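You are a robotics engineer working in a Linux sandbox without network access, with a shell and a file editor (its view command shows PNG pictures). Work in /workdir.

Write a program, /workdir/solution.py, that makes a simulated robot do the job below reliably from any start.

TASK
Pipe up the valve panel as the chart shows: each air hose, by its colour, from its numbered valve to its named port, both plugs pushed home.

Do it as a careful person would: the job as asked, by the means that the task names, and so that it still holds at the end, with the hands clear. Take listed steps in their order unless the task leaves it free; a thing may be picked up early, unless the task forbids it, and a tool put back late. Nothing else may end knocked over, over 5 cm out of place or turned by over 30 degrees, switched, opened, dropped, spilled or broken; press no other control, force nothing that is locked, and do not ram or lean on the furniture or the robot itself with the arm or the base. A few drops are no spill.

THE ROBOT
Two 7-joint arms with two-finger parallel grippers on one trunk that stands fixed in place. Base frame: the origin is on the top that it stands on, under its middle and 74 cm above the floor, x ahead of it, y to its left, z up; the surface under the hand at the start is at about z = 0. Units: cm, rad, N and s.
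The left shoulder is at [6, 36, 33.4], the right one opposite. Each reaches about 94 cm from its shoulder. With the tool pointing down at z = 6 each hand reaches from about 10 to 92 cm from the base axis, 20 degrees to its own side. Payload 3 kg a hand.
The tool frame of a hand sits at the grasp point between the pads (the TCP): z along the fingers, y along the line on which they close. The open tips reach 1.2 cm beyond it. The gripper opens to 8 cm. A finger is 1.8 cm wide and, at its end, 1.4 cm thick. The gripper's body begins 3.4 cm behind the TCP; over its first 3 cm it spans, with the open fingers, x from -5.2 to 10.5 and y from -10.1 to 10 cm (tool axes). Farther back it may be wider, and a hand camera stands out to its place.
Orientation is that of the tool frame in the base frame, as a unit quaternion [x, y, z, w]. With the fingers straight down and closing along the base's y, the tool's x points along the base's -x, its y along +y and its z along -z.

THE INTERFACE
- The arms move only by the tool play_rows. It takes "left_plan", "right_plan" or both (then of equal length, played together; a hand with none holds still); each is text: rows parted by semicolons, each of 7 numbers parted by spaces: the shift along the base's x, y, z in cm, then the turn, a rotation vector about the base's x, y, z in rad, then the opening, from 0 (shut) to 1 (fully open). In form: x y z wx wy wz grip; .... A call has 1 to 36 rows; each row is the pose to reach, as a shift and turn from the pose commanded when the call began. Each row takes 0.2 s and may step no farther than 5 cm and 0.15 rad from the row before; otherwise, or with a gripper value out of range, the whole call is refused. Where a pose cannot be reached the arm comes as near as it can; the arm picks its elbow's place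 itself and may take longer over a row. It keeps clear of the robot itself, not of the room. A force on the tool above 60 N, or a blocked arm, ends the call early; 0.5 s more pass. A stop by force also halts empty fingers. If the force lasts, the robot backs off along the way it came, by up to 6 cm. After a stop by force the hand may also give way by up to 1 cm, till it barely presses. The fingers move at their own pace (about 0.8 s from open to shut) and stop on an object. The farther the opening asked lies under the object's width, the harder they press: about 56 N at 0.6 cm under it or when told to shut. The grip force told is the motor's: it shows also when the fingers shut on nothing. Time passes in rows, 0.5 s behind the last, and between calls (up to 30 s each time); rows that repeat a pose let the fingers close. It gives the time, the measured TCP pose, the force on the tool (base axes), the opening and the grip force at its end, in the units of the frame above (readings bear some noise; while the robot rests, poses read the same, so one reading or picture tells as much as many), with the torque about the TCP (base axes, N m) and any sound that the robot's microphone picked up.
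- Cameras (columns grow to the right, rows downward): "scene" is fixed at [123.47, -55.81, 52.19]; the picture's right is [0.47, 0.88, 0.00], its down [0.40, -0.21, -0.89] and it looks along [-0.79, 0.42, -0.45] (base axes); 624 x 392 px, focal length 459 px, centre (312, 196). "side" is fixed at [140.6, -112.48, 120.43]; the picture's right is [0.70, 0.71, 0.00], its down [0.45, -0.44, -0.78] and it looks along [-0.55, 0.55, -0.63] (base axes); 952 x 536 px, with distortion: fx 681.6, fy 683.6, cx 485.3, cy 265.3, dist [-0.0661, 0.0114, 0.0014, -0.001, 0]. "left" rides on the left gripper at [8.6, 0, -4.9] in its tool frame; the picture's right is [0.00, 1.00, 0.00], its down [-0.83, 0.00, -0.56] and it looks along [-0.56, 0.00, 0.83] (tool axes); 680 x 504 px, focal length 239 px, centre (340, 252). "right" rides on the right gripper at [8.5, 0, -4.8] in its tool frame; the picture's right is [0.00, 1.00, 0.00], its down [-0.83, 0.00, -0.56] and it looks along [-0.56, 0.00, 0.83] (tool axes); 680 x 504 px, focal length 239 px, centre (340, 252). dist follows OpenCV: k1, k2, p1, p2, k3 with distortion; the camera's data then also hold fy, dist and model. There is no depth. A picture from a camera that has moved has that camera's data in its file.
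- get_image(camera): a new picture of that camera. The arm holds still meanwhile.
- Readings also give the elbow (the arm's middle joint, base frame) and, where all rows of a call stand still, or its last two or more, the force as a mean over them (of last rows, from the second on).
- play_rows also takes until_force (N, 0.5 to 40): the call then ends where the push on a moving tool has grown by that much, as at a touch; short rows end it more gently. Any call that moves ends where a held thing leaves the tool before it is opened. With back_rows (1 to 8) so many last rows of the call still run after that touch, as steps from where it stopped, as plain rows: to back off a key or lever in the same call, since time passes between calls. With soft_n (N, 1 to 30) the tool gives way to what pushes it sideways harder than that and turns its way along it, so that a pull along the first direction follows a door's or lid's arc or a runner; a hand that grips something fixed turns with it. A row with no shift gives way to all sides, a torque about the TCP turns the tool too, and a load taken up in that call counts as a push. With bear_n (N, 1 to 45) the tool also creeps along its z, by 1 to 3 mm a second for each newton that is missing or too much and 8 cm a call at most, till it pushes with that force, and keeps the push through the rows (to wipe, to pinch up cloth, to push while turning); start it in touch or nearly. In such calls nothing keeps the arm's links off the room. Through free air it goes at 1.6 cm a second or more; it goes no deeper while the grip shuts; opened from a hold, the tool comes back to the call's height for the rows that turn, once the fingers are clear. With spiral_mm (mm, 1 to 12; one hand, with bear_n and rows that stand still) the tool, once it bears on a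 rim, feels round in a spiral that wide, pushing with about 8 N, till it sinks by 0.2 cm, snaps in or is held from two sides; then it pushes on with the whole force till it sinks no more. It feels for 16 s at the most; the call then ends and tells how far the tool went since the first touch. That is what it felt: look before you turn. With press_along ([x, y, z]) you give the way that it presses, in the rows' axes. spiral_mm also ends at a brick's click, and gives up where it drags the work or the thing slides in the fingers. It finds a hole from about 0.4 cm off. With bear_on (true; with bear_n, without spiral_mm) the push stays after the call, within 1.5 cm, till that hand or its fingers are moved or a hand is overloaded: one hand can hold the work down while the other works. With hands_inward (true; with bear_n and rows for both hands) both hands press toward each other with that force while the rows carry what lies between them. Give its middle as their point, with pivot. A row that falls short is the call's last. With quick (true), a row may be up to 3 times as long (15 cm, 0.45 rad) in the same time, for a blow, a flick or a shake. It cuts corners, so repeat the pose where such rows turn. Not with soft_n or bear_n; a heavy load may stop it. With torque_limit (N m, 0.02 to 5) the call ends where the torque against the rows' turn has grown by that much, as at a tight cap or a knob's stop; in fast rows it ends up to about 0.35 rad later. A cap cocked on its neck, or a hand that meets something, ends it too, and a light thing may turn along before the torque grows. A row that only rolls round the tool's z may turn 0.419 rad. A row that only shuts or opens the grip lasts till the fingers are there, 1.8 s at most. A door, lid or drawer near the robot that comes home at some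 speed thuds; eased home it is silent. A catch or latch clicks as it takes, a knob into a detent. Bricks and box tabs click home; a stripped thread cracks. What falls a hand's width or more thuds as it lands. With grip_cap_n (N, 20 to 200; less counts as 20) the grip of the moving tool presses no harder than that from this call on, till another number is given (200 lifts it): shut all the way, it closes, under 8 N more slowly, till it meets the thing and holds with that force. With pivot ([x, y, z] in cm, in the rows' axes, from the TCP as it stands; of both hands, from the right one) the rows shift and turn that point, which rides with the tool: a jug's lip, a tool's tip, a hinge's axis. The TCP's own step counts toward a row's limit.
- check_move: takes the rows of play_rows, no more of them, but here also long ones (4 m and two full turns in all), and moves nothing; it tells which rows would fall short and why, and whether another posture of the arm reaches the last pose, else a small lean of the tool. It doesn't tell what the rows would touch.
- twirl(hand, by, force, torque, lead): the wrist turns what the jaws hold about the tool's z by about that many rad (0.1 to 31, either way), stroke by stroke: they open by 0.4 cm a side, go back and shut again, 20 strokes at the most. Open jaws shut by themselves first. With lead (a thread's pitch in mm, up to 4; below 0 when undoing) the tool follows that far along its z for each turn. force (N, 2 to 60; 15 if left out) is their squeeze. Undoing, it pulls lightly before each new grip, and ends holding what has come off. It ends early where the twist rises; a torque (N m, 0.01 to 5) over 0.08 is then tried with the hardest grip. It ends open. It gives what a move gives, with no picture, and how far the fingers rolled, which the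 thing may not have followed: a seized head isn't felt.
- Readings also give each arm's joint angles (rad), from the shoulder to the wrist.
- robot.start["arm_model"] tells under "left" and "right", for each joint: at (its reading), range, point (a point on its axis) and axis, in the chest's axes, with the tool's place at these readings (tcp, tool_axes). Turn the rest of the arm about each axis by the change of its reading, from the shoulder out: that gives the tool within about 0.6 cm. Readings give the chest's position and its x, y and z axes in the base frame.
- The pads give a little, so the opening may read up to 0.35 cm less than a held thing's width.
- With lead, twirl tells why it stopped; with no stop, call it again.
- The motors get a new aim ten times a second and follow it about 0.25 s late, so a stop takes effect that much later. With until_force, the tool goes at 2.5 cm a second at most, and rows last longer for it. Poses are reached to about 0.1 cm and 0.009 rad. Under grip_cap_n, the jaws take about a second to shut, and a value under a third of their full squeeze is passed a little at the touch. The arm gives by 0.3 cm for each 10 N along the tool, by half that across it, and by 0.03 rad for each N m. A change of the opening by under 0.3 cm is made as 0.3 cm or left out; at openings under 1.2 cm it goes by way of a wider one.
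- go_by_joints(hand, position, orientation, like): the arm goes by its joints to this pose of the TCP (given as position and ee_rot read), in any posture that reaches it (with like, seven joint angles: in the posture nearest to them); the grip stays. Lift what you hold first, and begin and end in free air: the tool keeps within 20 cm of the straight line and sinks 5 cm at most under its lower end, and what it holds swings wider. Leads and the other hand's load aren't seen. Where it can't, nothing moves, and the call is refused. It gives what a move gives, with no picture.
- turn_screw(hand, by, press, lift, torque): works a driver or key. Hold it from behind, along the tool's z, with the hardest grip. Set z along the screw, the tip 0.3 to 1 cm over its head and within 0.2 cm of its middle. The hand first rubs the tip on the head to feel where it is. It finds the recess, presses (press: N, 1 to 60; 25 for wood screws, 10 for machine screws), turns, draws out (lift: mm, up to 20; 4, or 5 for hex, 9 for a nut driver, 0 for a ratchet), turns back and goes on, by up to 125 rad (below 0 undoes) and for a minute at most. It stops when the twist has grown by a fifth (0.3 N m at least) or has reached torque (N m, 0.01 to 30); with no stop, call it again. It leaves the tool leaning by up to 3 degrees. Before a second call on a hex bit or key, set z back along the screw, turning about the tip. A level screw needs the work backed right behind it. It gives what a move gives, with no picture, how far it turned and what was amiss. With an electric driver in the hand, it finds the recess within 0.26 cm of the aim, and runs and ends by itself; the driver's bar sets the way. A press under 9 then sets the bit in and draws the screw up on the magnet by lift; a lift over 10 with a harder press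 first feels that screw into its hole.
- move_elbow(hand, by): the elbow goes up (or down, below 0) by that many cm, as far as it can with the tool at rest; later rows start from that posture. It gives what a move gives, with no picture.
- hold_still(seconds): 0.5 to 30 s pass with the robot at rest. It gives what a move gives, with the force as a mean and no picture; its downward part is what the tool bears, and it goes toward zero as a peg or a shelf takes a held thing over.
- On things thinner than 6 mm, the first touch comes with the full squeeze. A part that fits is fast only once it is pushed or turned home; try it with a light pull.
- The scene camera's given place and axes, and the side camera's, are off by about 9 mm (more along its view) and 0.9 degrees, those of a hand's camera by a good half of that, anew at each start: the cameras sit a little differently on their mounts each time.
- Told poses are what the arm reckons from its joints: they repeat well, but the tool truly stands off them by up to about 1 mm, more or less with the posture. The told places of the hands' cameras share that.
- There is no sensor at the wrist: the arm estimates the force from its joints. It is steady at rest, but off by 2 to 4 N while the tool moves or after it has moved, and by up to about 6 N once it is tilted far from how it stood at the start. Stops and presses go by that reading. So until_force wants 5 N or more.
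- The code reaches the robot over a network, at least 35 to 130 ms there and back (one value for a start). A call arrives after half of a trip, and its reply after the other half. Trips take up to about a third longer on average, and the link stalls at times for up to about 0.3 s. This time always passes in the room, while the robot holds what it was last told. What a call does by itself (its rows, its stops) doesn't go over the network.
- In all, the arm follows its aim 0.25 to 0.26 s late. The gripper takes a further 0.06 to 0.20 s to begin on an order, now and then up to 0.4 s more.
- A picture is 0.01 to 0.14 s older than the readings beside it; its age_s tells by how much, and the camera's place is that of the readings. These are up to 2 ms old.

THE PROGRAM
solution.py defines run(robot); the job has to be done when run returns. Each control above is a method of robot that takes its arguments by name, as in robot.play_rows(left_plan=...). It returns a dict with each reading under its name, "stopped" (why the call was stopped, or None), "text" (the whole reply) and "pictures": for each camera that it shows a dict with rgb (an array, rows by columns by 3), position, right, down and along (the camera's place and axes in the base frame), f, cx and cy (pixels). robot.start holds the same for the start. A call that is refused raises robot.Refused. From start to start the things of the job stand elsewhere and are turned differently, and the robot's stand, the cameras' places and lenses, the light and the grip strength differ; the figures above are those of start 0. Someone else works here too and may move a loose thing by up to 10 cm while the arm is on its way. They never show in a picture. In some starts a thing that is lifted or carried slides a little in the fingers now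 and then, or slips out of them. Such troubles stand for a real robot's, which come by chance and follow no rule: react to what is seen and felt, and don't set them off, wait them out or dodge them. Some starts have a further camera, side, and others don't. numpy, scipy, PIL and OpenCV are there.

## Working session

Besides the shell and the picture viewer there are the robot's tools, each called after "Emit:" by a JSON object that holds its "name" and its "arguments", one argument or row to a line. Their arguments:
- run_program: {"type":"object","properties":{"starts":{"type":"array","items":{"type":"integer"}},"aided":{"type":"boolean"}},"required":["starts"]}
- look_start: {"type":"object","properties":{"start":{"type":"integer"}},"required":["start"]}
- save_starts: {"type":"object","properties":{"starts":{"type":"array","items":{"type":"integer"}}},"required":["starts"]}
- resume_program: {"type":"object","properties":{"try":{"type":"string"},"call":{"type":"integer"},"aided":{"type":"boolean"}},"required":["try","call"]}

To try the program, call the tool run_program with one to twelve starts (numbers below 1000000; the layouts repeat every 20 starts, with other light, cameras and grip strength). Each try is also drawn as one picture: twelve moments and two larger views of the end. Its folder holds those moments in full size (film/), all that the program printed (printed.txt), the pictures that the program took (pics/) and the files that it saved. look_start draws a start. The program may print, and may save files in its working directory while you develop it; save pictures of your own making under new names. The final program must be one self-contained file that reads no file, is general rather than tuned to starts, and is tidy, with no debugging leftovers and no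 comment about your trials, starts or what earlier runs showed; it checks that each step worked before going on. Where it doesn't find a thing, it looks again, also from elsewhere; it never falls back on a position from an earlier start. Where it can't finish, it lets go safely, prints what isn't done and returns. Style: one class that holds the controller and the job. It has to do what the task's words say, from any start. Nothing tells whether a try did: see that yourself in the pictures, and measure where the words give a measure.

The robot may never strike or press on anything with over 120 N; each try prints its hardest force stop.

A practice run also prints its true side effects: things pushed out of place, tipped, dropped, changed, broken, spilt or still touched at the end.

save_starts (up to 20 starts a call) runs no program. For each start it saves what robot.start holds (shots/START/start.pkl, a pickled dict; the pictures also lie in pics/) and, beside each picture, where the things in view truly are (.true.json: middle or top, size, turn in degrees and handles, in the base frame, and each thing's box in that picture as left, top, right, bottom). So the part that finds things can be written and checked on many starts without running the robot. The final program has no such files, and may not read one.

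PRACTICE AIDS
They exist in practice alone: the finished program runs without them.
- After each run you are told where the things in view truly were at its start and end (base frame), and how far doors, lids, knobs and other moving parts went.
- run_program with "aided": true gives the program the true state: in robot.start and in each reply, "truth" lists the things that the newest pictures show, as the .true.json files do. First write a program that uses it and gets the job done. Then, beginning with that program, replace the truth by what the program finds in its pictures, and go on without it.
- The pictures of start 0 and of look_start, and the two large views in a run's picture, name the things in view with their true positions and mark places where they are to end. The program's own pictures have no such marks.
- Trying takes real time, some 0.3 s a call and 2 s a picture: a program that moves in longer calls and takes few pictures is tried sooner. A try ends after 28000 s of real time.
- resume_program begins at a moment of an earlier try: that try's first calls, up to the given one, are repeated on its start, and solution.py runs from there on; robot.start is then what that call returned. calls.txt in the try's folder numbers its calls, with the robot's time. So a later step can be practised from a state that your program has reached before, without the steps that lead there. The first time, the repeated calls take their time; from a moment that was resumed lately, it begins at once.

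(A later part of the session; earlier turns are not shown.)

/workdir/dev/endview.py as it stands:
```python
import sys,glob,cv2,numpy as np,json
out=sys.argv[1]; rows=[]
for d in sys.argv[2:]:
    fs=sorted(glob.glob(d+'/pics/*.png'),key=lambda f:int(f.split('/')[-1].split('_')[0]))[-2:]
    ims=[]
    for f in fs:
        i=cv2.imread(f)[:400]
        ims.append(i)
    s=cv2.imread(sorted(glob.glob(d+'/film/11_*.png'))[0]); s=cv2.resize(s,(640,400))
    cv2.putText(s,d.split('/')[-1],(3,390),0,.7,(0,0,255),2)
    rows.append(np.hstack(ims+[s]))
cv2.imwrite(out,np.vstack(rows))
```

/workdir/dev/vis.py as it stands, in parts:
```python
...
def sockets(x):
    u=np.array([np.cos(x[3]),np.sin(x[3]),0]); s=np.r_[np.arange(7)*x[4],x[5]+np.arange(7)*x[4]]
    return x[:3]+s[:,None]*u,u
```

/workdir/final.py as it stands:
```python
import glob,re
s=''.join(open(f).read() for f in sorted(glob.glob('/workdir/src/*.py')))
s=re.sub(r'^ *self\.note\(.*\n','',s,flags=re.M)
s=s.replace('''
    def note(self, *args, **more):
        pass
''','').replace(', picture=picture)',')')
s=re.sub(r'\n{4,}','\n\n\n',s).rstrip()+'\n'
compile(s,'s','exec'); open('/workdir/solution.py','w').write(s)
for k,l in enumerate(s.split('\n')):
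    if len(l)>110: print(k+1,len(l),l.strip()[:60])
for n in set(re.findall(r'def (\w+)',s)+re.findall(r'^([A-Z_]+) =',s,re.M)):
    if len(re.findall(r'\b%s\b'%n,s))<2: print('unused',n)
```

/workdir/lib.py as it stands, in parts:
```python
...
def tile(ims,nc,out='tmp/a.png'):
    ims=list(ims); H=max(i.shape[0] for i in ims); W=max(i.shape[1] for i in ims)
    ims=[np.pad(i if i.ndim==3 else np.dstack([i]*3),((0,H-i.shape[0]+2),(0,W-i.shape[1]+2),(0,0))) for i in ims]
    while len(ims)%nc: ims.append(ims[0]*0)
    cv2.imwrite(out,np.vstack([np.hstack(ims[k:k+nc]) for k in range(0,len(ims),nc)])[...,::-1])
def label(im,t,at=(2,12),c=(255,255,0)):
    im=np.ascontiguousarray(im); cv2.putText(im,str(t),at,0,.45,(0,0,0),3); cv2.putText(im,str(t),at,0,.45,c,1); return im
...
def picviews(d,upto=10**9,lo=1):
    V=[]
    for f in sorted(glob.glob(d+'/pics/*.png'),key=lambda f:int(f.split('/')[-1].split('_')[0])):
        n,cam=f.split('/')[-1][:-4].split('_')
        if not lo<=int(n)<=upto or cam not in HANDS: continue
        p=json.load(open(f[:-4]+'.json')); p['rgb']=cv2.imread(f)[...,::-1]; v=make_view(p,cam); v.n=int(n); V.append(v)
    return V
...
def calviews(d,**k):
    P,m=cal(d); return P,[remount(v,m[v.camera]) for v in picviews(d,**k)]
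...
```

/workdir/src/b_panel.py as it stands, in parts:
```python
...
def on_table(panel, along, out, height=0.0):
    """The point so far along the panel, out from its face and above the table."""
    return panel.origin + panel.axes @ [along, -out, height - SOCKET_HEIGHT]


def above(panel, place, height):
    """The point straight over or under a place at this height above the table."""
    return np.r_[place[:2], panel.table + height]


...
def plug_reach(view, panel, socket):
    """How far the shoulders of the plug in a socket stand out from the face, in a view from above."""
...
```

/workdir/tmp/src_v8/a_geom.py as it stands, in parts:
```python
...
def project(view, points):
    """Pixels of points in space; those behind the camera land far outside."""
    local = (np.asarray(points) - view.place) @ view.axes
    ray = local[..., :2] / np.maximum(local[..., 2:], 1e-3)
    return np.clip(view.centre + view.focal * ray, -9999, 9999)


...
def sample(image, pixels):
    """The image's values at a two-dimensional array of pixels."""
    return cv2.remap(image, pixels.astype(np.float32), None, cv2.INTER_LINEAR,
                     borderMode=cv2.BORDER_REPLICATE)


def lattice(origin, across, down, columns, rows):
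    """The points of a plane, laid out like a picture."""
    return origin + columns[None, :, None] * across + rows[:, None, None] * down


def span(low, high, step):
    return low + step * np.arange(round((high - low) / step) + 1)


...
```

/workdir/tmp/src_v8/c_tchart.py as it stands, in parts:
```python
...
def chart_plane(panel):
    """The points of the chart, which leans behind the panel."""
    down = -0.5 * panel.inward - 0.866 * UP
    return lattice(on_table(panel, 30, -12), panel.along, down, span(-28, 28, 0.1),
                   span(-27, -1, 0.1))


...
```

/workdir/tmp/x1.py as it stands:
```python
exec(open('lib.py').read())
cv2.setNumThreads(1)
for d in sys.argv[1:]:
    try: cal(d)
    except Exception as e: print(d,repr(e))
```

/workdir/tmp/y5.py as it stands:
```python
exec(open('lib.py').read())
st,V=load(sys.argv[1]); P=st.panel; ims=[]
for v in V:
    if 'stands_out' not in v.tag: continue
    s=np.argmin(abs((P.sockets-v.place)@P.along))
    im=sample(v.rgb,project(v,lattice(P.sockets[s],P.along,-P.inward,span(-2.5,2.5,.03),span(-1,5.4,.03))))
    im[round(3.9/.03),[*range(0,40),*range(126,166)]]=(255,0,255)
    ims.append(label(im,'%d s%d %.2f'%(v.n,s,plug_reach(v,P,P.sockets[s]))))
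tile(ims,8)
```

Emit:
{"name": "resume_program", "arguments": {
  "try": "034_start151",
  "call": 745
}}

```text
start 151: the program ran to its end; ended at 1788 s after 58 calls; force stops 0; side effects: none; picture: runs/039_start151/film.png
truly, at the start (base frame, cm): blue air hose middle [36.0, -10.4, -0.4]; blue hose plug middle [8.2, -11.5, -0.2], turned -50.0 degrees; blue hose plug middle [65.6, -16.5, -0.2], turned 8.0 degrees; red air hose middle [46.6, -27.5, -0.5]; red hose plug middle [15.7, -26.3, -0.2], turned 26.0 degrees; red hose plug middle [76.3, -36.3, -0.2], turned -157.0 degrees; yellow air hose middle [41.7, -3.8, -0.5]; yellow hose plug middle [12.4, 7.6, -0.2], turned 177.0 degrees; yellow hose plug middle [71.9, -9.1, -0.2], turned -96.0 degrees; green air hose middle [50.3, -21.0, -0.5]; green hose plug middle [20.0, -13.5, -0.2], turned -143.0 degrees; green hose plug middle [81.1, -22.8, -0.2], turned -135.0 degrees; black air hose middle [51.4, -10.5, -0.5]; black hose plug middle [22.3, 1.2, -0.2], turned -95.0 degrees; black hose plug middle [81.1, -20.5, -0.2], turned 56.0 degrees; white air hose middle [44.4, -23.2, -0.3]
truly, at the end (base frame, cm): blue air hose middle [41.1, -12.0, 0.9]; blue hose plug middle [22.8, 5.2, 3.1], turned 64.0 degrees; blue hose plug middle [64.2, -5.0, 3.1], turned -24.0 degrees; red air hose middle [40.5, -14.0, 1.1]; red hose plug middle [26.9, 4.2, 3.1], turned -116.0 degrees; red hose plug middle [56.1, -3.0, 3.1], turned -122.0 degrees; yellow air hose middle [46.3, -7.7, 2.2]; yellow hose plug middle [31.0, 3.2, 3.1], turned 159.0 degrees; yellow hose plug middle [60.1, -4.0, 3.1], turned 156.0 degrees; green air hose middle [50.0, -15.0, 2.4]; green hose plug middle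 [35.1, 2.2, 3.1], turned -14.0 degrees; green hose plug middle [72.4, -7.0, 3.1], turned -29.0 degrees; black air hose middle [52.2, -17.0, 0.7]; black hose plug middle [39.1, 1.2, 3.1], turned -3.0 degrees; black hose plug middle [68.3, -6.1, 3.1], turned 179.0 degrees; white air hose middle [56.6, -16.9, 1.3]
None [(None, True), (None, False), (None, False), (None, False), (None, False)]
seated 14
```

```bash
cd /workdir && export OMP_NUM_THREADS=1; grep -E "^#|heard|stop|REFUSED" runs/039_start151/log.txt | cut -c1-90; python3 tmp/y5.py runs/039_start151
```

```text
# 0 AGAIN 5 0.20 (right (0.32 True 0) 0.99)
7 1690.9 play r [43.01, -0.87, 4.95] F [-0.6, -1.1, 3.2] w 2.27 q [-0.32  0.76  0.83  2.33
# 13 REACH 5 3.40
# 13 AGAIN 5 3.10 (right (0.32 True 0) 0.55)
#    16 gripped 0.46 [ 0.75 -0.54 -0.3 ]
#    17 pressed [ -1.52 -42.58   4.6 ]
#    18 went 0.48
# 25 REACH 5 2.85
# 25 AGAIN 5 3.10 (right (0.32 True 0) 0.55)
#    28 gripped 0.51 [-0.82  0.42 -0.5 ]
#    29 pressed [ -0.72 -38.68   3.3 ]
#    30 went 0.11
# 37 REACH 5 2.85
# 37 AGAIN 5 0.90 (right (0.32 True 0) 0.54)
39 1754.8 play r [42.72, -1.47, 4.27] F [-0.7, -1.3, 4.1] w 2.38 q [-0.33  0.77  0.82  2.3
# 45 REACH 5 2.85
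# 45 AGAIN 5 3.10 (right (0.32 True 0) 0.55)
#    48 gripped 0.49 [ 0.31 -0.85 -1.4 ]
#    49 pressed [ -0.4 -42.1   3. ]
#    50 went 0.12
# 57 REACH 5 2.80
```

```bash
cd /workdir && export OMP_NUM_THREADS=1 && python3 final.py && cp solution.py tmp/final_v9.py && rm -rf tmp/src_v9 && cp -r src tmp/src_v9 && diff tmp/final_v8.py solution.py; awk 'length>110' solution.py | wc -l
```

```text
unused __init__
6c6
< plug once more and looks along the sockets.
---
> plug once more, measures how far each stands out and looks along the sockets.
62a63,65
> # How a seated plug is pushed again: how far behind the usual place the hand grips, and how far it sways.
> REGRIPS = ((0.2, 0), (3.1, 0.25), (3.1, 0.35), (0.9, 0.15), (3.1, 0.35))
> 
256a260,272
> def plug_reach(view, panel, socket):
>     """How far the shoulders of the plug in a socket stand out from the face, in a view from above."""
>     def colours(aside, near, far):
>         points = lattice(socket, panel.along, -panel.inward, aside, span(near, far, 0.05))
>         return np.float32(sample(view.rgb, project(view, points)))
> 
>     ground, likeness = np.median(colours(span(-2, 2, 0.1), 3, 5), axis=(0, 1)), 0
>     for flank in (span(-0.65, -0.4, 0.05), span(0.4, 0.65, 0.05)):
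>         body = np.median(colours(flank, 1.7, 2.3), axis=(0, 1)) - ground
>         likeness += ramp((colours(flank, 2.3, 4.5) - ground) @ body, 0, body @ body + 1).mean(1) / 2
>     return 2.3 + 0.05 * np.cumsum(likeness - 0.6).argmax()
> 
> 
1316,1318c1332,1334
<     def push_again(self, socket):
<         """Pushes a seated plug to its stop once more, since a tug on its hose may have eased it out."""
<         place = self.panel.sockets[socket] - (PLUG_TIP - STEM + 0.2) * self.panel.inward
---
>     def push_again(self, socket, back, sway):
>         """Grips a seated plug, or its hose, so far behind the usual place and pushes it to its stop."""
>         place = self.panel.sockets[socket] - (PLUG_TIP - STEM + back) * self.panel.inward
1323,1325c1339,1343
<             self.opening[hand] = NARROW
<             if self.move(hand, [raised(pick, 2), pick], until_force=10) and self.set_fingers(hand, 0) > 1.2:
<                 self.press(hand, self.firm_push)
---
>             self.opening[hand], least = NARROW, 1.2 if back < PLUG_TIP else 0.2
>             if self.move(hand, [raised(pick, 2), pick], until_force=10) and self.set_fingers(hand, 0) > least:
>                 circle = [np.r_[sway * turn(angle * self.panel.inward) @ UP, 0, 0, 0]
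>                           for angle in span(0, 9, 0.5) if sway]
>                 self.press(hand, self.firm_push, [*circle, *STILL])
1328a1347,1365
>     def stands_out(self, socket):
>         """Whether a look from above fails to show the plug in this socket at its stop."""
>         place = self.panel.sockets[socket]
>         back = place - (2 * PLUG_TIP - STEM) * self.panel.inward
>         view = self.look_at([place, 2 * back - place], above(self.panel, back, 22))
>         return view is None or plug_reach(view, self.panel, place) > 3.12
> 
>     def drive_home(self):
>         """Pushes all plugs once more, since a tug on a hose may have eased one out.
> 
>         Those that still stand out are pushed again with other grips. Gives the ones that stay out.
>         """
>         sockets = range(2 * ROWS)
>         for back, sway in REGRIPS:
>             for socket in sockets:
>                 self.push_again(socket, back, sway)
>             sockets = [socket for socket in sockets if self.stands_out(socket)]
>         return sockets
> 
1521,1524c1558,1561
<                 for socket in range(2 * ROWS):
<                     self.push_again(socket)
<             if self.all_seated():
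<                 return
---
>                 stuck = self.drive_home()
>                 if self.all_seated():
>                     self.panel.seated -= set(stuck)
>                     break
1527c1564,1565
<         raise RuntimeError("found no way to finish")
---
>         if len(self.panel.seated) < 2 * ROWS:
>             raise RuntimeError("found no way to finish")
1546c1584
<             print(f"Not plugged in: {self.unfinished()} ({trouble}).")
---
>             print(f"Not pushed home: {self.unfinished()} ({trouble}).")
0
```

Emit:
{"name": "run_program", "arguments": {
  "starts": [160,161,162,163,164,165,166,168,169,170,171,172]
}}

```text
start 160: the program ran to its end; ended at 1764 s after 797 calls; force stops 0; side effects: none; picture: runs/040_start160/film.png
truly, at the start (base frame, cm): blue air hose middle [56.4, -13.7, 0.4]; blue hose plug middle [28.4, -7.2, 1.3], turned 92.0 degrees; blue hose plug middle [85.0, -17.2, 0.7], turned 34.0 degrees; red air hose middle [42.5, -22.4, 0.3]; red hose plug middle [11.4, -16.2, 0.7], turned -63.0 degrees; red hose plug middle [73.6, -28.6, 0.7], turned 157.0 degrees; yellow air hose middle [40.9, 1.5, 0.3]; yellow hose plug middle [9.8, 4.9, 0.7], turned -72.0 degrees; yellow hose plug middle [72.0, -4.1, 0.7], turned -132.0 degrees; green air hose middle [47.3, -19.3, 0.3]; green hose plug middle [16.3, -15.7, 0.7], turned -36.0 degrees; green hose plug middle [77.6, -19.8, 0.7], turned -62.0 degrees; black air hose middle [51.6, -5.9, 0.3]; black hose plug middle [22.6, 2.5, 0.7], turned 35.0 degrees; black hose plug middle [82.7, -6.5, 0.7], turned -48.0 degrees; white air hose middle [48.2, -23.1, 0.5]
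truly, at the end (base frame, cm): blue air hose middle [44.3, -9.2, 1.5]; blue hose plug middle [23.9, 6.0, 4.0], turned -9.0 degrees; blue hose plug middle [65.9, -1.3, 4.0], turned -160.0 degrees; red air hose middle [40.7, -11.9, 1.8]; red hose plug middle [57.6, 0.2, 4.0], turned -107.0 degrees; yellow air hose middle [42.1, -9.5, 2.4]; yellow hose plug middle [32.2, 4.6, 4.0], turned -9.0 degrees; yellow hose plug middle [61.7, -0.5, 4.0], turned 65.0 degrees; green air hose middle [53.0, -12.6, 1.5]; green hose plug middle [36.3, 3.9, 4.0], turned 97.0 degrees; green hose plug middle [74.1, -2.7, 3.9], turned -143.0 degrees; black air hose middle [54.8, -14.2, 1.8]; black hose plug middle [40.4, 3.1, 4.0], turned 42.0 degrees; black hose plug middle [70.0, -2.0, 4.0], turned 172.0 degrees; white air hose middle [59.7, -13.6, 1.7]; white hose plug middle [44.6, 2.4, 4.0], turned 19.0 degrees

start 161: the program ran to its end; ended at 1887 s after 839 calls; force stops 0; side effects: none; picture: runs/040_start161/film.png
truly, at the start (base frame, cm): blue air hose middle [33.5, -12.4, -0.5]; blue hose plug middle [25.5, 18.3, -0.2], turned 129.0 degrees; blue hose plug middle [41.4, -43.1, -0.2], turned -56.0 degrees; red air hose middle [23.8, -12.3, -0.4]; red hose plug middle [10.8, 15.9, -0.2], turned -90.0 degrees; red hose plug middle [33.7, -42.4, -0.2], turned 121.0 degrees; yellow air hose middle [38.9, 2.7, -0.5]; yellow hose plug middle [36.4, 34.3, -0.2], turned -40.0 degrees; yellow hose plug middle [41.4, -28.8, -0.2], turned -166.0 degrees; green air hose middle [23.3, -6.5, -0.2]; green hose plug middle [21.1, 24.0, -0.2], turned -105.0 degrees; green hose plug middle [27.7, -35.0, -0.1], turned -41.0 degrees; black air hose middle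 [33.5, -5.9, -0.4]; black hose plug middle [31.0, 25.2, -0.2], turned -20.0 degrees; black hose plug middle [38.7, -37.1, -0.2], turned -85.0 degrees; white air hose middle [19.3, -5.5, -0.5]
truly, at the end (base frame, cm): blue air hose middle [28.9, 3.3, 1.0]; blue hose plug middle [39.2, 25.5, 3.1], turned 96.0 degrees; blue hose plug middle [43.5, -16.9, 3.1], turned 97.0 degrees; red air hose middle [29.4, -1.0, 1.6]; red hose plug middle [39.6, 21.3, 3.1], turned -16.0 degrees; red hose plug middle [42.7, -8.5, 3.1], turned -161.0 degrees; yellow air hose middle [28.0, -2.0, 0.9]; yellow hose plug middle [40.0, 17.2, 3.1], turned -17.0 degrees; yellow hose plug middle [43.1, -12.7, 3.1], turned -85.0 degrees; green air hose middle [29.6, -7.6, 0.7]; green hose plug middle [40.5, 13.0, 3.1], turned 26.0 degrees; green hose plug middle [44.4, -25.2, 3.1], turned -108.0 degrees; black air hose middle [28.3, -4.5, 0.6]; black hose plug middle [40.9, 8.8, 3.1], turned 1.0 degrees; black hose plug middle [44.0, -21.0, 3.1], turned -85.0 degrees; white air hose middle [30.5, -15.3, 1.1]

start 162: the program ran to its end; ended at 2142 s after 996 calls; force stops 0; side effects: none; picture: runs/040_start162/film.png
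truly, at the start (base frame, cm): blue air hose middle [35.1, 18.5, 0.4]; blue hose plug middle [45.3, 48.2, 0.6], turned -109.0 degrees; blue hose plug middle [22.5, -10.3, 0.6], turned -109.0 degrees; red air hose middle [22.3, 22.6, 0.3]; red hose plug middle [29.4, 53.5, 0.6], turned 125.0 degrees; red hose plug middle [13.0, -7.6, 0.6], turned 53.0 degrees; yellow air hose middle [37.5, 1.5, 0.3]; yellow hose plug middle [47.3, 31.6, 0.6], turned 57.0 degrees; yellow hose plug middle [27.6, -28.7, 0.6], turned 113.0 degrees; green air hose middle [29.8, 10.2, 0.3]; green hose plug middle [35.4, 41.1, 0.6], turned -162.0 degrees; green hose plug middle [23.8, -20.3, 0.6], turned -16.0 degrees; black air hose middle [37.9, 14.2, 0.7]; black hose plug middle [45.5, 44.6, 0.6], turned 30.0 degrees; black hose plug middle [34.2, -16.8, 0.6], turned 124.0 degrees; white air hose middle [20.0, 10.3, 0.5]
truly, at the end (base frame, cm): blue air hose middle [35.5, 18.4, 1.3]; blue hose plug middle [51.4, 37.4, 3.9], turned 28.0 degrees; blue hose plug middle [43.6, -4.5, 3.9], turned 153.0 degrees; red air hose middle [33.2, 20.6, 1.8]; red hose plug middle [50.7, 33.3, 3.9], turned -40.0 degrees; red hose plug middle [45.2, 3.8, 3.9], turned 123.0 degrees; yellow air hose middle [33.3, 12.4, 2.1]; yellow hose plug middle [49.9, 29.2, 3.9], turned -80.0 degrees; yellow hose plug middle [44.4, -0.3, 3.9], turned 130.0 degrees; green air hose middle [32.6, 9.3, 1.5]; green hose plug middle [49.1, 25.0, 3.9], turned -68.0 degrees; green hose plug middle [42.1, -12.7, 3.9], turned -148.0 degrees; black air hose middle [33.2, 12.7, 1.9]; black hose plug middle [48.4, 20.9, 3.9], turned -83.0 degrees; black hose plug middle [42.9, -8.6, 4.0], turned -100.0 degrees; white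 air hose middle [30.7, 1.0, 2.3]

start 163: the program ran to its end; ended at 2397 s after 1111 calls; force stops 3, the hardest at 83 N; side effects: none; picture: runs/040_start163/film.png
truly, at the start (base frame, cm): blue air hose middle [29.0, -16.6, -0.2]; blue hose plug middle [25.8, 13.8, 0.1], turned -146.0 degrees; blue hose plug middle [37.8, -46.7, 0.1], turned -14.0 degrees; red air hose middle [18.9, 10.0, -0.3]; red hose plug middle [23.9, 40.9, 0.1], turned -175.0 degrees; red hose plug middle [17.1, -20.9, 0.1], turned 170.0 degrees; yellow air hose middle [36.0, 7.3, -0.2]; yellow hose plug middle [41.4, 38.6, 0.1], turned 56.0 degrees; yellow hose plug middle [28.6, -23.4, 0.1], turned -112.0 degrees; green air hose middle [28.4, 4.3, -0.3]; green hose plug middle [32.6, 34.6, 0.1], turned -43.0 degrees; green hose plug middle [23.4, -26.5, 0.1], turned 179.0 degrees; black air hose middle [38.2, -4.4, -0.2]; black hose plug middle [35.1, 23.9, 0.1], turned -49.0 degrees; black hose plug middle [37.2, -33.9, 0.1], turned -146.0 degrees; white air hose middle [22.4, -6.2, -0.3]
truly, at the end (base frame, cm): blue air hose middle [30.0, 3.2, 2.1]; blue hose plug middle [44.5, 24.8, 3.3], turned -28.0 degrees; blue hose plug middle [41.0, -17.7, 3.3], turned 91.0 degrees; red air hose middle [28.8, 7.8, 1.5]; red hose plug middle [44.2, 20.6, 3.3], turned 63.0 degrees; red hose plug middle [41.7, -9.3, 3.3], turned -151.0 degrees; yellow air hose middle [28.3, 0.4, 0.9]; yellow hose plug middle [43.8, 16.4, 3.3], turned -85.0 degrees; yellow hose plug middle [41.4, -13.5, 3.3], turned 88.0 degrees; green air hose middle [29.6, -3.5, 2.2]; green hose plug middle [43.5, 12.2, 3.3], turned -10.0 degrees; green hose plug middle [40.3, -26.1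, 3.3], turned -94.0 degrees; black air hose middle [29.2, -5.5, 2.4]; black hose plug middle [43.1, 8.1, 3.3], turned 61.0 degrees; black hose plug middle [40.7, -21.9, 3.3], turned -122.0 degrees; white air hose middle [28.5, -11.8, 1.6]

start 164: the program ran to its end; ended at 2201 s after 998 calls; force stops 0; side effects: none; picture: runs/040_start164/film.png
truly, at the start (base frame, cm): blue air hose middle [42.8, -12.0, 0.0]; blue hose plug middle [72.8, -22.4, 0.3], turned -3.0 degrees; blue hose plug middle [12.8, -1.7, 0.3], turned -12.0 degrees; red air hose middle [45.9, 4.5, 0.0]; red hose plug middle [77.3, 1.7, 0.3], turned 78.0 degrees; red hose plug middle [15.1, 11.3, 0.3], turned -37.0 degrees; yellow air hose middle [63.4, -16.6, 0.1]; yellow hose plug middle [90.9, -29.6, 0.3], turned -117.0 degrees; yellow hose plug middle [32.6, -15.3, 0.3], turned -170.0 degrees; green air hose middle [61.1, -5.4, 0.3]; green hose plug middle [91.0, -15.7, 0.3], turned 47.0 degrees; green hose plug middle [31.2, 4.6, 0.3], turned -31.0 degrees; black air hose middle [49.3, -12.7, 0.2]; black hose plug middle [80.0, -17.8, 0.3], turned -92.0 degrees; black hose plug middle [18.2, -7.6, 0.3], turned 34.0 degrees; white air hose middle [46.4, 0.3, 0.0]
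truly, at the end (base frame, cm): blue air hose middle [62.1, -10.0, 1.6]; blue hose plug middle [80.3, -26.5, 3.6], turned 168.0 degrees; blue hose plug middle [38.8, -17.1, 3.6], turned 167.0 degrees; red air hose middle [61.2, -8.4, 1.3]; red hose plug middle [76.2, -25.6, 3.6], turned -38.0 degrees; red hose plug middle [46.9, -19.0, 3.6], turned 164.0 degrees; yellow air hose middle [58.6, -8.8, 1.2]; yellow hose plug middle [72.1, -24.6, 3.6], turned -49.0 degrees; yellow hose plug middle [42.9, -18.1, 3.6], turned -12.0 degrees; green air hose middle [54.1, -7.2, 1.4]; green hose plug middle [68.0, -23.7, 3.6], turned 168.0 degrees; green hose plug middle [30.6, -15.3, 3.6], turned 167.0 degrees; black air hose middle [49.4, -7.1, 2.1]; black hose plug middle [63.9, -22.8, 3.6], turned 174.0 degrees; black hose plug middle [34.7, -16.2, 3.6], turned -13.0 degrees; white air hose middle [46.0, -6.3, 1.4]

start 165: the program ran to its end; ended at 1718 s after 780 calls; force stops 0; side effects: none; picture: runs/040_start165/film.png
truly, at the start (base frame, cm): blue air hose middle [39.0, -15.0, -0.4]; blue hose plug middle [7.8, -9.9, -0.1], turned 169.0 degrees; blue hose plug middle [69.9, -21.8, -0.1], turned -115.0 degrees; red air hose middle [50.5, -32.7, -0.4]; red hose plug middle [25.4, -15.6, 0.0], turned -34.0 degrees; red hose plug middle [78.4, -34.3, -0.1], turned -82.0 degrees; yellow air hose middle [54.2, -11.3, -0.4]; yellow hose plug middle [25.2, -1.4, -0.1], turned 7.0 degrees; yellow hose plug middle [84.3, -17.7, -0.1], turned 58.0 degrees; green air hose middle [48.2, -17.2, -0.3]; green hose plug middle [17.3, -10.6, -0.1], turned 173.0 degrees; green hose plug middle [79.0, -24.6, -0.1], turned -130.0 degrees; black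 air hose middle [42.5, -4.6, -0.4]; black hose plug middle [13.2, 3.0, -0.1], turned -74.0 degrees; black hose plug middle [72.3, -8.7, -0.1], turned -89.0 degrees; white air hose middle [45.0, -23.6, -0.4]
truly, at the end (base frame, cm): blue air hose middle [38.3, -11.3, 0.6]; blue hose plug middle [19.5, 5.1, 3.2], turned 158.0 degrees; blue hose plug middle [61.0, -4.7, 3.2], turned -37.0 degrees; red air hose middle [39.3, -13.0, 1.1]; red hose plug middle [23.6, 4.1, 3.2], turned 5.0 degrees; red hose plug middle [52.8, -2.7, 3.2], turned -37.0 degrees; yellow air hose middle [46.3, -11.9, 1.3]; yellow hose plug middle [27.7, 3.2, 3.2], turned 14.0 degrees; yellow hose plug middle [56.9, -3.7, 3.3], turned -11.0 degrees; green air hose middle [47.5, -14.9, 1.0]; green hose plug middle [31.8, 2.2, 3.2], turned 0.0 degrees; green hose plug middle [69.2, -6.6, 3.2], turned -88.0 degrees; black air hose middle [47.1, -15.8, 1.5]; black hose plug middle [35.9, 1.2, 3.2], turned 166.0 degrees; black hose plug middle [65.1, -5.6, 3.2], turned -14.0 degrees; white air hose middle [53.4, -15.1, 1.3]

start 166: the program ran to its end; ended at 1773 s after 791 calls; force stops 0; side effects: none; picture: runs/040_start166/film.png
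truly, at the start (base frame, cm): blue air hose middle [50.1, -12.7, 0.3]; blue hose plug middle [19.2, -11.6, 0.6], turned -121.0 degrees; blue hose plug middle [77.6, -25.3, 0.6], turned -52.0 degrees; red air hose middle [36.5, -26.6, 0.2]; red hose plug middle [10.5, -12.0, 0.6], turned -108.0 degrees; red hose plug middle [65.3, -26.9, 0.6], turned -82.0 degrees; yellow air hose middle [37.3, -0.9, 0.2]; yellow hose plug middle [7.3, 9.3, 0.6], turned 0.0 degrees; yellow hose plug middle [67.3, -10.6, 0.6], turned -110.0 degrees; green air hose middle [58.2, -20.5, 0.2]; green hose plug middle [30.8, -12.6, 0.6], turned 69.0 degrees; green hose plug middle [88.1, -15.9, 0.6], turned 64.0 degrees; black air hose middle [55.1, -6.4, 0.4]; black hose plug middle [24.5, 1.3, 0.6], turned -131.0 degrees; black hose plug middle [86.3, -11.4, 0.6], turned 79.0 degrees; white air hose middle [41.9, -6.9, 0.7]
truly, at the end (base frame, cm): blue air hose middle [43.7, -8.9, 1.5]; blue hose plug middle [22.5, 6.0, 3.9], turned 10.0 degrees; blue hose plug middle [64.5, -1.3, 3.8], turned -61.0 degrees; red air hose middle [41.3, -12.0, 1.9]; red hose plug middle [26.6, 5.3, 3.9], turned 172.0 degrees; red hose plug middle [56.2, 0.1, 3.8], turned -31.0 degrees; yellow air hose middle [48.1, -11.6, 1.8]; yellow hose plug middle [30.8, 4.6, 3.9], turned -9.0 degrees; yellow hose plug middle [60.3, -0.6, 3.9], turned -11.0 degrees; green air hose middle [53.5, -12.7, 1.7]; green hose plug middle [34.9, 3.9, 3.9], turned -10.0 degrees; green hose plug middle [72.8, -2.8, 3.8], turned -41.0 degrees; black air hose middle [47.3, -9.6, 2.1]; black hose plug middle [39.1, 3.1, 3.9], turned 170.0 degrees; black hose plug middle [68.6, -2.0, 3.8], turned -26.0 degrees; white air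 hose middle [57.6, -12.2, 1.4]

start 168: the program ran to its end; ended at 2234 s after 988 calls; force stops 0; side effects: none; picture: runs/040_start168/film.png
truly, at the start (base frame, cm): blue air hose middle [43.4, 5.7, -0.2]; blue hose plug middle [52.6, 35.8, 0.1], turned -25.0 degrees; blue hose plug middle [35.6, -24.9, 0.1], turned 26.0 degrees; red air hose middle [12.7, 7.0, -0.2]; red hose plug middle [25.4, 34.7, 0.1], turned -31.0 degrees; red hose plug middle [0.6, -21.3, 0.1], turned -27.0 degrees; yellow air hose middle [38.0, -0.2, 0.1]; yellow hose plug middle [40.0, 27.7, 0.2], turned -51.0 degrees; yellow hose plug middle [25.1, -28.6, 0.1], turned 98.0 degrees; green air hose middle [19.8, 5.2, -0.2]; green hose plug middle [34.9, 32.4, 0.1], turned 40.0 degrees; green hose plug middle [16.7, -24.0, 0.1], turned -160.0 degrees; black air hose middle [38.1, -1.9, -0.2]; black hose plug middle [44.7, 29.1, 0.1], turned 58.0 degrees; black hose plug middle [31.4, -32.9, 0.1], turned 136.0 degrees; white air hose middle [23.7, 14.8, -0.1]
truly, at the end (base frame, cm): blue air hose middle [33.1, 8.8, 1.1]; blue hose plug middle [49.6, 27.7, 3.4], turned 77.0 degrees; blue hose plug middle [40.3, -13.9, 3.4], turned 156.0 degrees; red air hose middle [31.2, 11.5, 1.4]; red hose plug middle [48.7, 23.6, 3.4], turned -102.0 degrees; red hose plug middle [42.1, -5.7, 3.4], turned -103.0 degrees; yellow air hose middle [32.9, 12.3, 0.9]; yellow hose plug middle [47.7, 19.5, 3.4], turned 56.0 degrees; yellow hose plug middle [41.2, -9.8, 3.4], turned -116.0 degrees; green air hose middle [29.3, -1.9, 1.4]; green hose plug middle [46.8, 15.4, 3.4], turned 51.0 degrees; green hose plug middle [38.4, -22.1, 3.4], turned 148.0 degrees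; black air hose middle [31.6, 2.6, 1.2]; black hose plug middle [45.9, 11.3, 3.4], turned 65.0 degrees; black hose plug middle [39.4, -18.0, 3.4], turned -171.0 degrees; white air hose middle [29.4, -6.3, 1.7]

start 169: the program ran to its end; ended at 2800 s after 1276 calls; force stops 1, the hardest at 60 N; side effects: none; picture: runs/040_start169/film.png
truly, at the start (base frame, cm): blue air hose middle [31.9, 2.5, -0.3]; blue hose plug middle [21.2, 27.9, 0.1], turned -121.0 degrees; blue hose plug middle [36.6, -27.2, 0.1], turned -144.0 degrees; red air hose middle [18.9, -6.8, -0.2]; red hose plug middle [9.2, 23.1, 0.1], turned 89.0 degrees; red hose plug middle [26.4, -36.9, 0.1], turned 1.0 degrees; yellow air hose middle [34.9, -0.7, -0.3]; yellow hose plug middle [34.7, 30.4, 0.1], turned 40.0 degrees; yellow hose plug middle [39.9, -31.0, 0.1], turned -144.0 degrees; green air hose middle [31.9, -19.8, -0.3]; green hose plug middle [24.5, 11.1, 0.1], turned 98.0 degrees; green hose plug middle [39.4, -50.5, 0.1], turned 100.0 degrees; black air hose middle [41.4, -7.4, -0.3]; black hose plug middle [36.6, 23.9, 0.1], turned 165.0 degrees; black hose plug middle [46.3, -38.8, 0.1], turned 97.0 degrees; white air hose middle [21.3, -9.3, -0.3]
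truly, at the end (base frame, cm): blue air hose middle [31.7, -1.4, 1.1]; blue hose plug middle [39.9, 22.6, 3.3], turned 47.0 degrees; blue hose plug middle [46.9, -19.4, 3.3], turned -155.0 degrees; red air hose middle [28.7, 0.1, 1.3]; red hose plug middle [40.6, 18.5, 3.3], turned 81.0 degrees; red hose plug middle [45.6, -11.1, 3.3], turned -83.0 degrees; yellow air hose middle [33.9, -8.5, 1.5]; yellow hose plug middle [41.3, 14.3, 3.3], turned -80.0 degrees; yellow hose plug middle [46.3, -15.3, 3.4], turned -81.0 degrees; green air hose middle [32.8, -12.9, 1.3]; green hose plug middle [42.0, 10.2, 3.3], turned 34.0 degrees; green hose plug middle [48.3, -27.7, 3.3], turned -81.0 degrees; black air hose middle [32.5, -14.4, 0.8]; black hose plug middle [42.7, 6.0, 3.3], turned -78.0 degrees; black hose plug middle [47.6, -23.6, 3.3], turned -178.0 degrees; white air hose middle [33.4, -19.8, 1.2]

start 170: the program ran to its end; ended at 1819 s after 841 calls; force stops 0; side effects: none; picture: runs/040_start170/film.png
truly, at the start (base frame, cm): blue air hose middle [32.3, 18.3, -0.1]; blue hose plug middle [36.7, 49.7, 0.3], turned -170.0 degrees; blue hose plug middle [27.9, -13.1, 0.3], turned 90.0 degrees; red air hose middle [21.2, 27.9, -0.1]; red hose plug middle [32.7, 56.6, 0.3], turned -50.0 degrees; red hose plug middle [10.7, -1.7, 0.3], turned 39.0 degrees; yellow air hose middle [45.3, 23.9, 0.0]; yellow hose plug middle [47.4, 54.8, 0.3], turned 164.0 degrees; yellow hose plug middle [34.8, -5.6, 0.3], turned -113.0 degrees; green air hose middle [26.2, 10.7, 0.1]; green hose plug middle [29.4, 40.4, 0.3], turned 30.0 degrees; green hose plug middle [11.9, -16.1, 0.3], turned 154.0 degrees; black air hose middle [38.3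, 9.6, -0.1]; black hose plug middle [41.6, 40.4, 0.3], turned -32.0 degrees; black hose plug middle [31.4, -20.2, 0.3], turned 6.0 degrees; white air hose middle [20.5, 23.0, 0.1]
truly, at the end (base frame, cm): blue air hose middle [35.8, 24.2, 1.2]; blue hose plug middle [50.8, 45.7, 3.5], turned -84.0 degrees; blue hose plug middle [44.9, 3.5, 3.5], turned 119.0 degrees; red air hose middle [33.3, 26.2, 1.4]; red hose plug middle [50.2, 41.5, 3.5], turned 0.0 degrees; red hose plug middle [46.0, 11.8, 3.5], turned 108.0 degrees; yellow air hose middle [41.6, 20.6, 1.1]; yellow hose plug middle [49.6, 37.4, 3.5], turned -15.0 degrees; yellow hose plug middle [45.4, 7.6, 3.5], turned -98.0 degrees; green air hose middle [33.0, 16.3, 1.3]; green hose plug middle [49.0, 33.2, 3.5], turned -22.0 degrees; green hose plug middle [43.7, -4.8, 3.5], turned -109.0 degrees; black air hose middle [35.7, 20.9, 1.2]; black hose plug middle [48.4, 29.0, 3.5], turned -16.0 degrees; black hose plug middle [44.3, -0.7, 3.5], turned -149.0 degrees; white air hose middle [35.0, 10.7, 1.8]

start 171: the program ran to its end; ended at 2008 s after 880 calls; force stops 0; side effects: none; picture: runs/040_start171/film.png
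truly, at the start (base frame, cm): blue air hose middle [36.1, -10.4, -0.4]; blue hose plug middle [8.6, -11.5, -0.2], turned -47.0 degrees; blue hose plug middle [65.5, -16.4, -0.2], turned 8.0 degrees; red air hose middle [46.6, -27.6, -0.5]; red hose plug middle [15.9, -26.3, -0.2], turned 36.0 degrees; red hose plug middle [76.2, -36.2, -0.2], turned -116.0 degrees; yellow air hose middle [41.9, -3.8, -0.5]; yellow hose plug middle [12.6, 7.6, -0.2], turned -174.0 degrees; yellow hose plug middle [71.9, -9.1, -0.2], turned -90.0 degrees; green air hose middle [50.7, -21.2, -0.5]; green hose plug middle [20.6, -13.8, -0.2], turned -71.0 degrees; green hose plug middle [81.2, -22.8, -0.2], turned -69.0 degrees; black air hose middle [51.3, -10.4, -0.5]; black hose plug middle [22.3, 1.2, -0.2], turned -86.0 degrees; black hose plug middle [80.8, -20.5, -0.2], turned 42.0 degrees; white air hose middle [44.6, -23.1, -0.3]
truly, at the end (base frame, cm): blue air hose middle [42.6, -11.9, 0.8]; blue hose plug middle [22.9, 5.2, 3.1], turned 167.0 degrees; blue hose plug middle [64.2, -5.0, 3.1], turned 167.0 degrees; red air hose middle [43.8, -12.5, 1.0]; red hose plug middle [26.9, 4.2, 3.1], turned -45.0 degrees; red hose plug middle [56.0, -3.0, 3.1], turned -15.0 degrees; yellow air hose middle [45.8, -13.4, 0.9]; yellow hose plug middle [31.0, 3.2, 3.1], turned -80.0 degrees; yellow hose plug middle [60.1, -4.0, 3.1], turned 161.0 degrees; green air hose middle [52.4, -15.1, 1.1]; green hose plug middle [35.1, 2.2, 3.1], turned -12.0 degrees; green hose plug middle [72.4, -7.0, 3.1], turned -97.0 degrees; black air hose middle [49.0, -15.8, 0.4]; black hose plug middle [39.1, 1.2, 3.1], turned -7.0 degrees; black hose plug middle [68.3, -6.0, 3.1], turned -63.0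 degrees; white air hose middle [58.7, -17.6, 1.1]

start 172: the program ran to its end; ended at 3213 s after 1511 calls; force stops 0; side effects: none; picture: runs/040_start172/film.png
truly, at the start (base frame, cm): blue air hose middle [31.1, -2.8, -0.1]; blue hose plug middle [30.0, 27.1, 0.0], turned 108.0 degrees; blue hose plug middle [24.2, -31.1, 0.0], turned -116.0 degrees; red air hose middle [23.7, 7.2, -0.3]; red hose plug middle [36.0, 35.6, 0.0], turned 0.0 degrees; red hose plug middle [12.4, -22.0, 0.0], turned -27.0 degrees; yellow air hose middle [38.1, -11.3, -0.2]; yellow hose plug middle [39.0, 20.0, 0.0], turned -29.0 degrees; yellow hose plug middle [36.6, -42.4, 0.0], turned 140.0 degrees; green air hose middle [27.0, -17.5, -0.2]; green hose plug middle [21.1, 13.2, 0.1], turned -74.0 degrees; green hose plug middle [23.4, -48.1, 0.0], turned -12.0 degrees; black air hose middle [35.4, -2.6, -0.1]; black hose plug middle [37.7, 26.6, 0.1], turned -129.0 degrees; black hose plug middle [32.1, -32.0, 0.0], turned -126.0 degrees; white air hose middle [22.5, -2.0, -0.2]
truly, at the end (base frame, cm): blue air hose middle [32.2, 1.2, 1.4]; blue hose plug middle [45.3, 24.2, 3.3], turned -95.0 degrees; blue hose plug middle [41.1, -18.1, 3.3], turned -96.0 degrees; red air hose middle [30.3, 0.8, 1.8]; red hose plug middle [44.9, 20.1, 3.3], turned 78.0 degrees; red hose plug middle [41.9, -9.8, 3.3], turned 144.0 degrees; yellow air hose middle [34.2, -3.9, 1.4]; yellow hose plug middle [44.5, 15.9, 3.3], turned -46.0 degrees; yellow hose plug middle [41.5, -14.0, 3.3], turned -96.0 degrees; green air hose middle [28.8, -8.1, 1.4]; green hose plug middle [44.1, 11.7, 3.3], turned 79.0 degrees; green hose plug middle [40.3, -26.5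, 3.3], turned -96.0 degrees; black air hose middle [32.7, -6.3, 1.6]; black hose plug middle [43.7, 7.5, 3.3], turned -42.0 degrees; black hose plug middle [40.7, -22.3, 3.3], turned 92.0 degrees; white air hose middle [28.2, -13.9, 0.7]
```

```bash
cd /workdir && export OMP_NUM_THREADS=1 && cmp solution.py tmp/final_v9.py && echo same; wc -c runs/040_*/printed.txt; (python3 tmp/x1.py runs/040_start16[0-5] & python3 tmp/x1.py runs/040_start16[689] runs/040_start17* ; wait); ls tmp/cal | grep 040 | wc -l; python3 dev/endview.py tmp/end40.png runs/040_start*
```

```text
same
0 runs/040_start160/printed.txt
0 runs/040_start161/printed.txt
0 runs/040_start162/printed.txt
0 runs/040_start163/printed.txt
0 runs/040_start164/printed.txt
0 runs/040_start165/printed.txt
0 runs/040_start166/printed.txt
0 runs/040_start168/printed.txt
0 runs/040_start169/printed.txt
0 runs/040_start170/printed.txt
0 runs/040_start171/printed.txt
0 runs/040_start172/printed.txt
0 total
12
```

```bash
cd /workdir && export OMP_NUM_THREADS=1 && cat > tmp/y6.py <<'E'
exec(open('lib.py').read())
rows=[]
for d in sorted(glob.glob('runs/040_*')):
    ns=sorted(int(f.split('/')[-1].split('_')[0]) for f in glob.glob(d+'/pics/*.png'))
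    P,V=calviews(d,lo=ns[-45]); row=[]; R=[]; N=[]
    for s in range(14):
        eye=above(P,P.sockets[s]-2.9*P.inward,22)
        c=[v for v in V if np.linalg.norm(v.place-eye)<2.3]; N.append(len(c)); v=c[-1]
        im=sample(v.rgb,project(v,lattice(P.sockets[s],P.along,-P.inward,span(-2.1,2.1,.045),span(-1,4.2,.045))))
        im[round(3.9/.045),[*range(0,18),*range(76,94)]]=(255,0,255); R.append(plug_reach(v,P,P.sockets[s])); row.append(im)
    print(d[-3:],np.round(R,2),'looks',sum(N))
    rows.append(label(np.hstack(row),d[-3:],(2,110)))
tile(rows,1)
E
python3 tmp/y6.py
```

```text
160 [2.65 2.8  2.65 2.85 2.85 2.8  2.8  2.8  2.8  2.85 2.65 2.8  2.65 2.8 ] looks 14
161 [2.75 2.8  2.8  2.8  2.8  2.7  2.8  2.8  2.7  2.7  2.7  2.8  2.8  2.75] looks 14
162 [2.8  2.8  2.85 2.8  2.85 2.8  2.85 2.75 2.85 2.8  2.75 2.8  2.65 2.8 ] looks 14
163 [2.7  2.7  2.8  2.8  2.75 2.85 2.8  2.75 2.8  2.8  2.85 2.8  2.8  2.85] looks 14
164 [2.85 2.9  2.9  2.85 2.85 2.9  2.85 2.85 2.8  2.85 2.85 2.7  2.8  2.8 ] looks 14
165 [2.75 2.8  2.8  2.8  2.65 2.8  2.85 2.85 2.75 2.8  2.8  2.75 2.8  2.8 ] looks 14
166 [2.6  2.65 2.65 2.5  2.7  2.55 2.65 2.65 2.65 2.65 2.65 2.65 2.7  2.7 ] looks 14
168 [2.7  2.8  2.85 2.85 2.85 2.85 2.7  2.8  2.8  2.85 2.85 2.85 2.8  2.7 ] looks 14
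169 [2.8  2.75 2.7  2.8  2.8  2.85 2.8  2.7  2.75 2.85 2.8  2.65 2.85 2.85] looks 14
170 [2.8  2.8  2.8  2.8  2.85 2.8  2.8  2.8  2.8  2.8  2.85 2.8  2.8  2.75] looks 14
171 [2.8  2.8  2.75 2.8  2.85 2.8  2.8  2.8  2.85 2.85 2.85 2.75 2.8  2.8 ] looks 16
172 [2.7  2.75 2.75 2.85 2.8  2.65 2.65 2.8  2.65 2.7  2.85 2.8  2.7  2.7 ] looks 14
```

View /workdir/tmp/a.png

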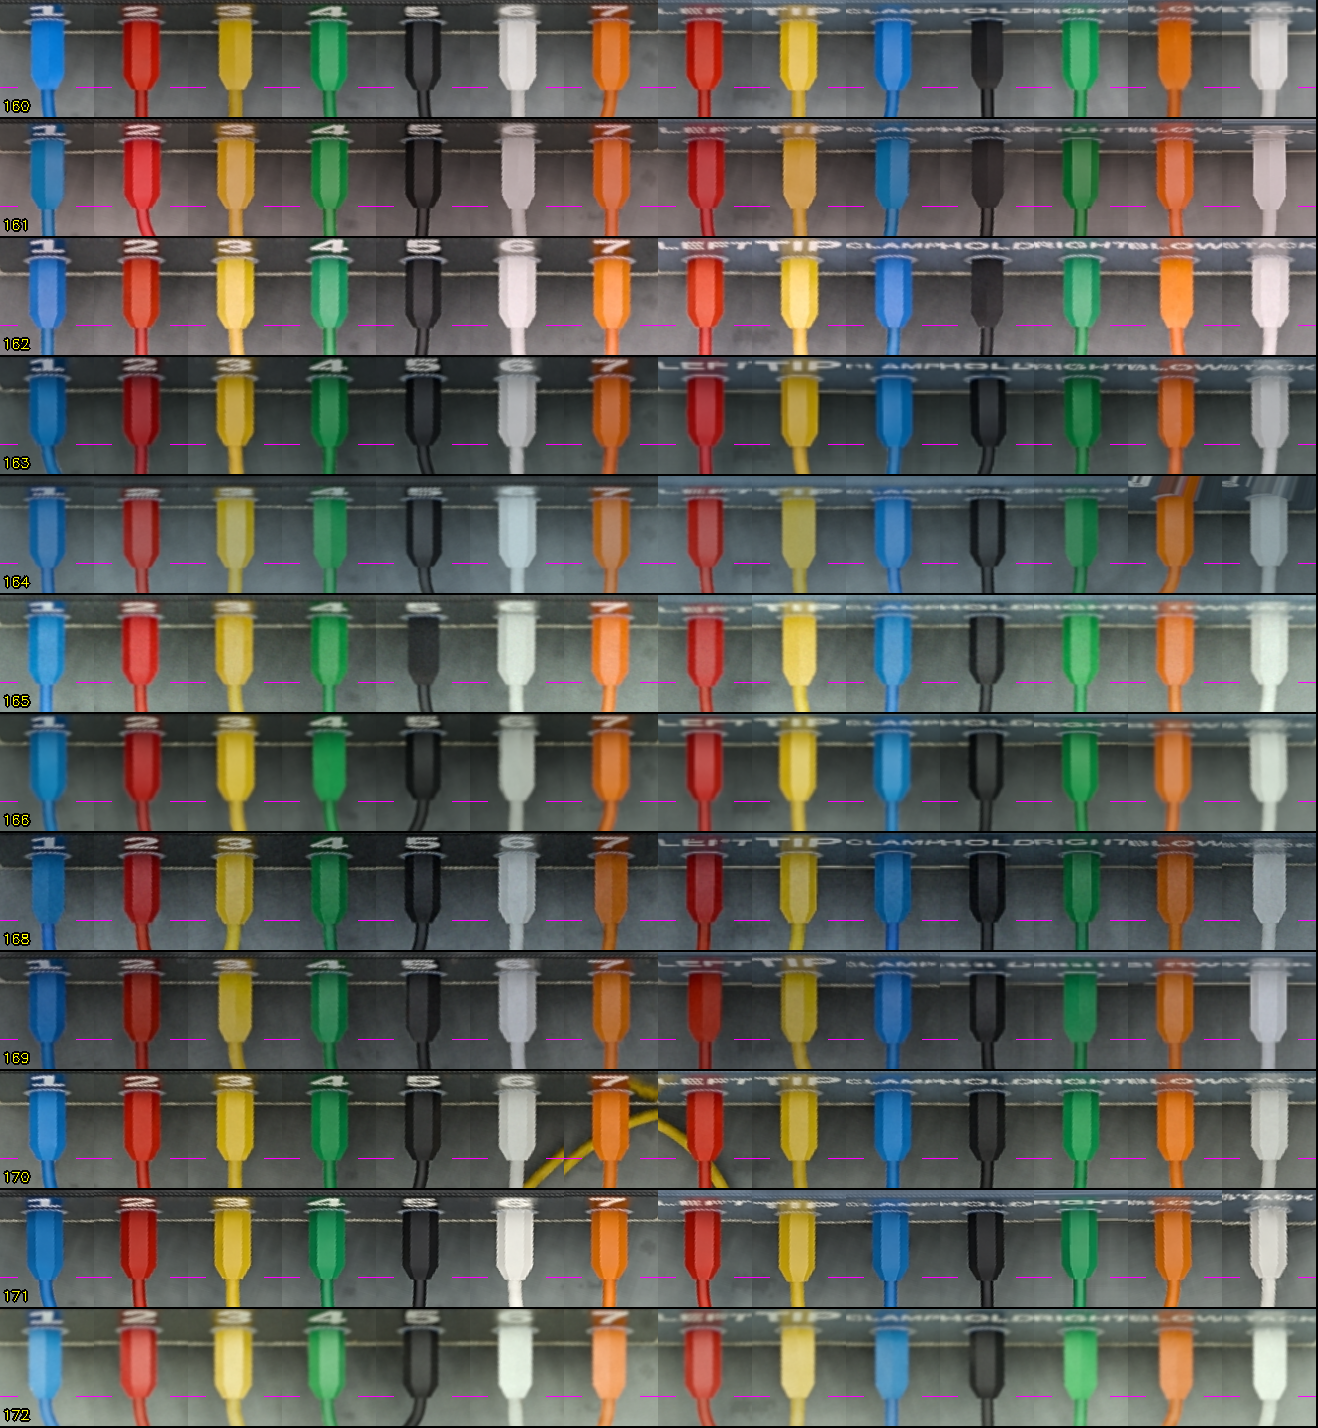

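View /workdir/tmp/end40.png

```text
read_image /workdir/tmp/end40.png failed: ret.returncode=1, ret.stderr=b'convert: the picture is 2000x4800 pixels; each side may be at most 4096\n'
```

```bash
cd /workdir && export OMP_NUM_THREADS=1 && cat > tmp/y7.py <<'E'
exec(open('lib.py').read())
rows=[]
for d in sorted(glob.glob('runs/040_*')):
    ns=sorted(int(f.split('/')[-1].split('_')[0]) for f in glob.glob(d+'/pics/*.png'))
    P,V=calviews(d,upto=130); v=min(V,key=lambda v:np.linalg.norm(v.place-on_table(P,31,4,36)))
    ch=sample(v.rgb,project(v,chart_plane(P))); ch=cv2.resize(ch,(380,240),interpolation=cv2.INTER_AREA)
    P,V=calviews(d,lo=ns[-2]); st=[]
    for k,v in enumerate(V[-2:]):
        st.append(cv2.resize(sample(v.rgb,project(v,lattice(P.sockets[7*k],P.along,-P.inward,span(-2.6,27.8,.05),span(-2.6,4,.05)))),(560,120)))
    rows.append(label(np.hstack([ch,np.vstack(st)]),d[-3:]))
tile(rows,2)
E
python3 tmp/y7.py; ls runs/040_start163; grep -iv -E "play_rows$|get_image$|go_by_joints$" runs/040_start163/calls.txt | head
```

```text
calls.txt
film
film.png
pics
printed.txt
solution.py
```

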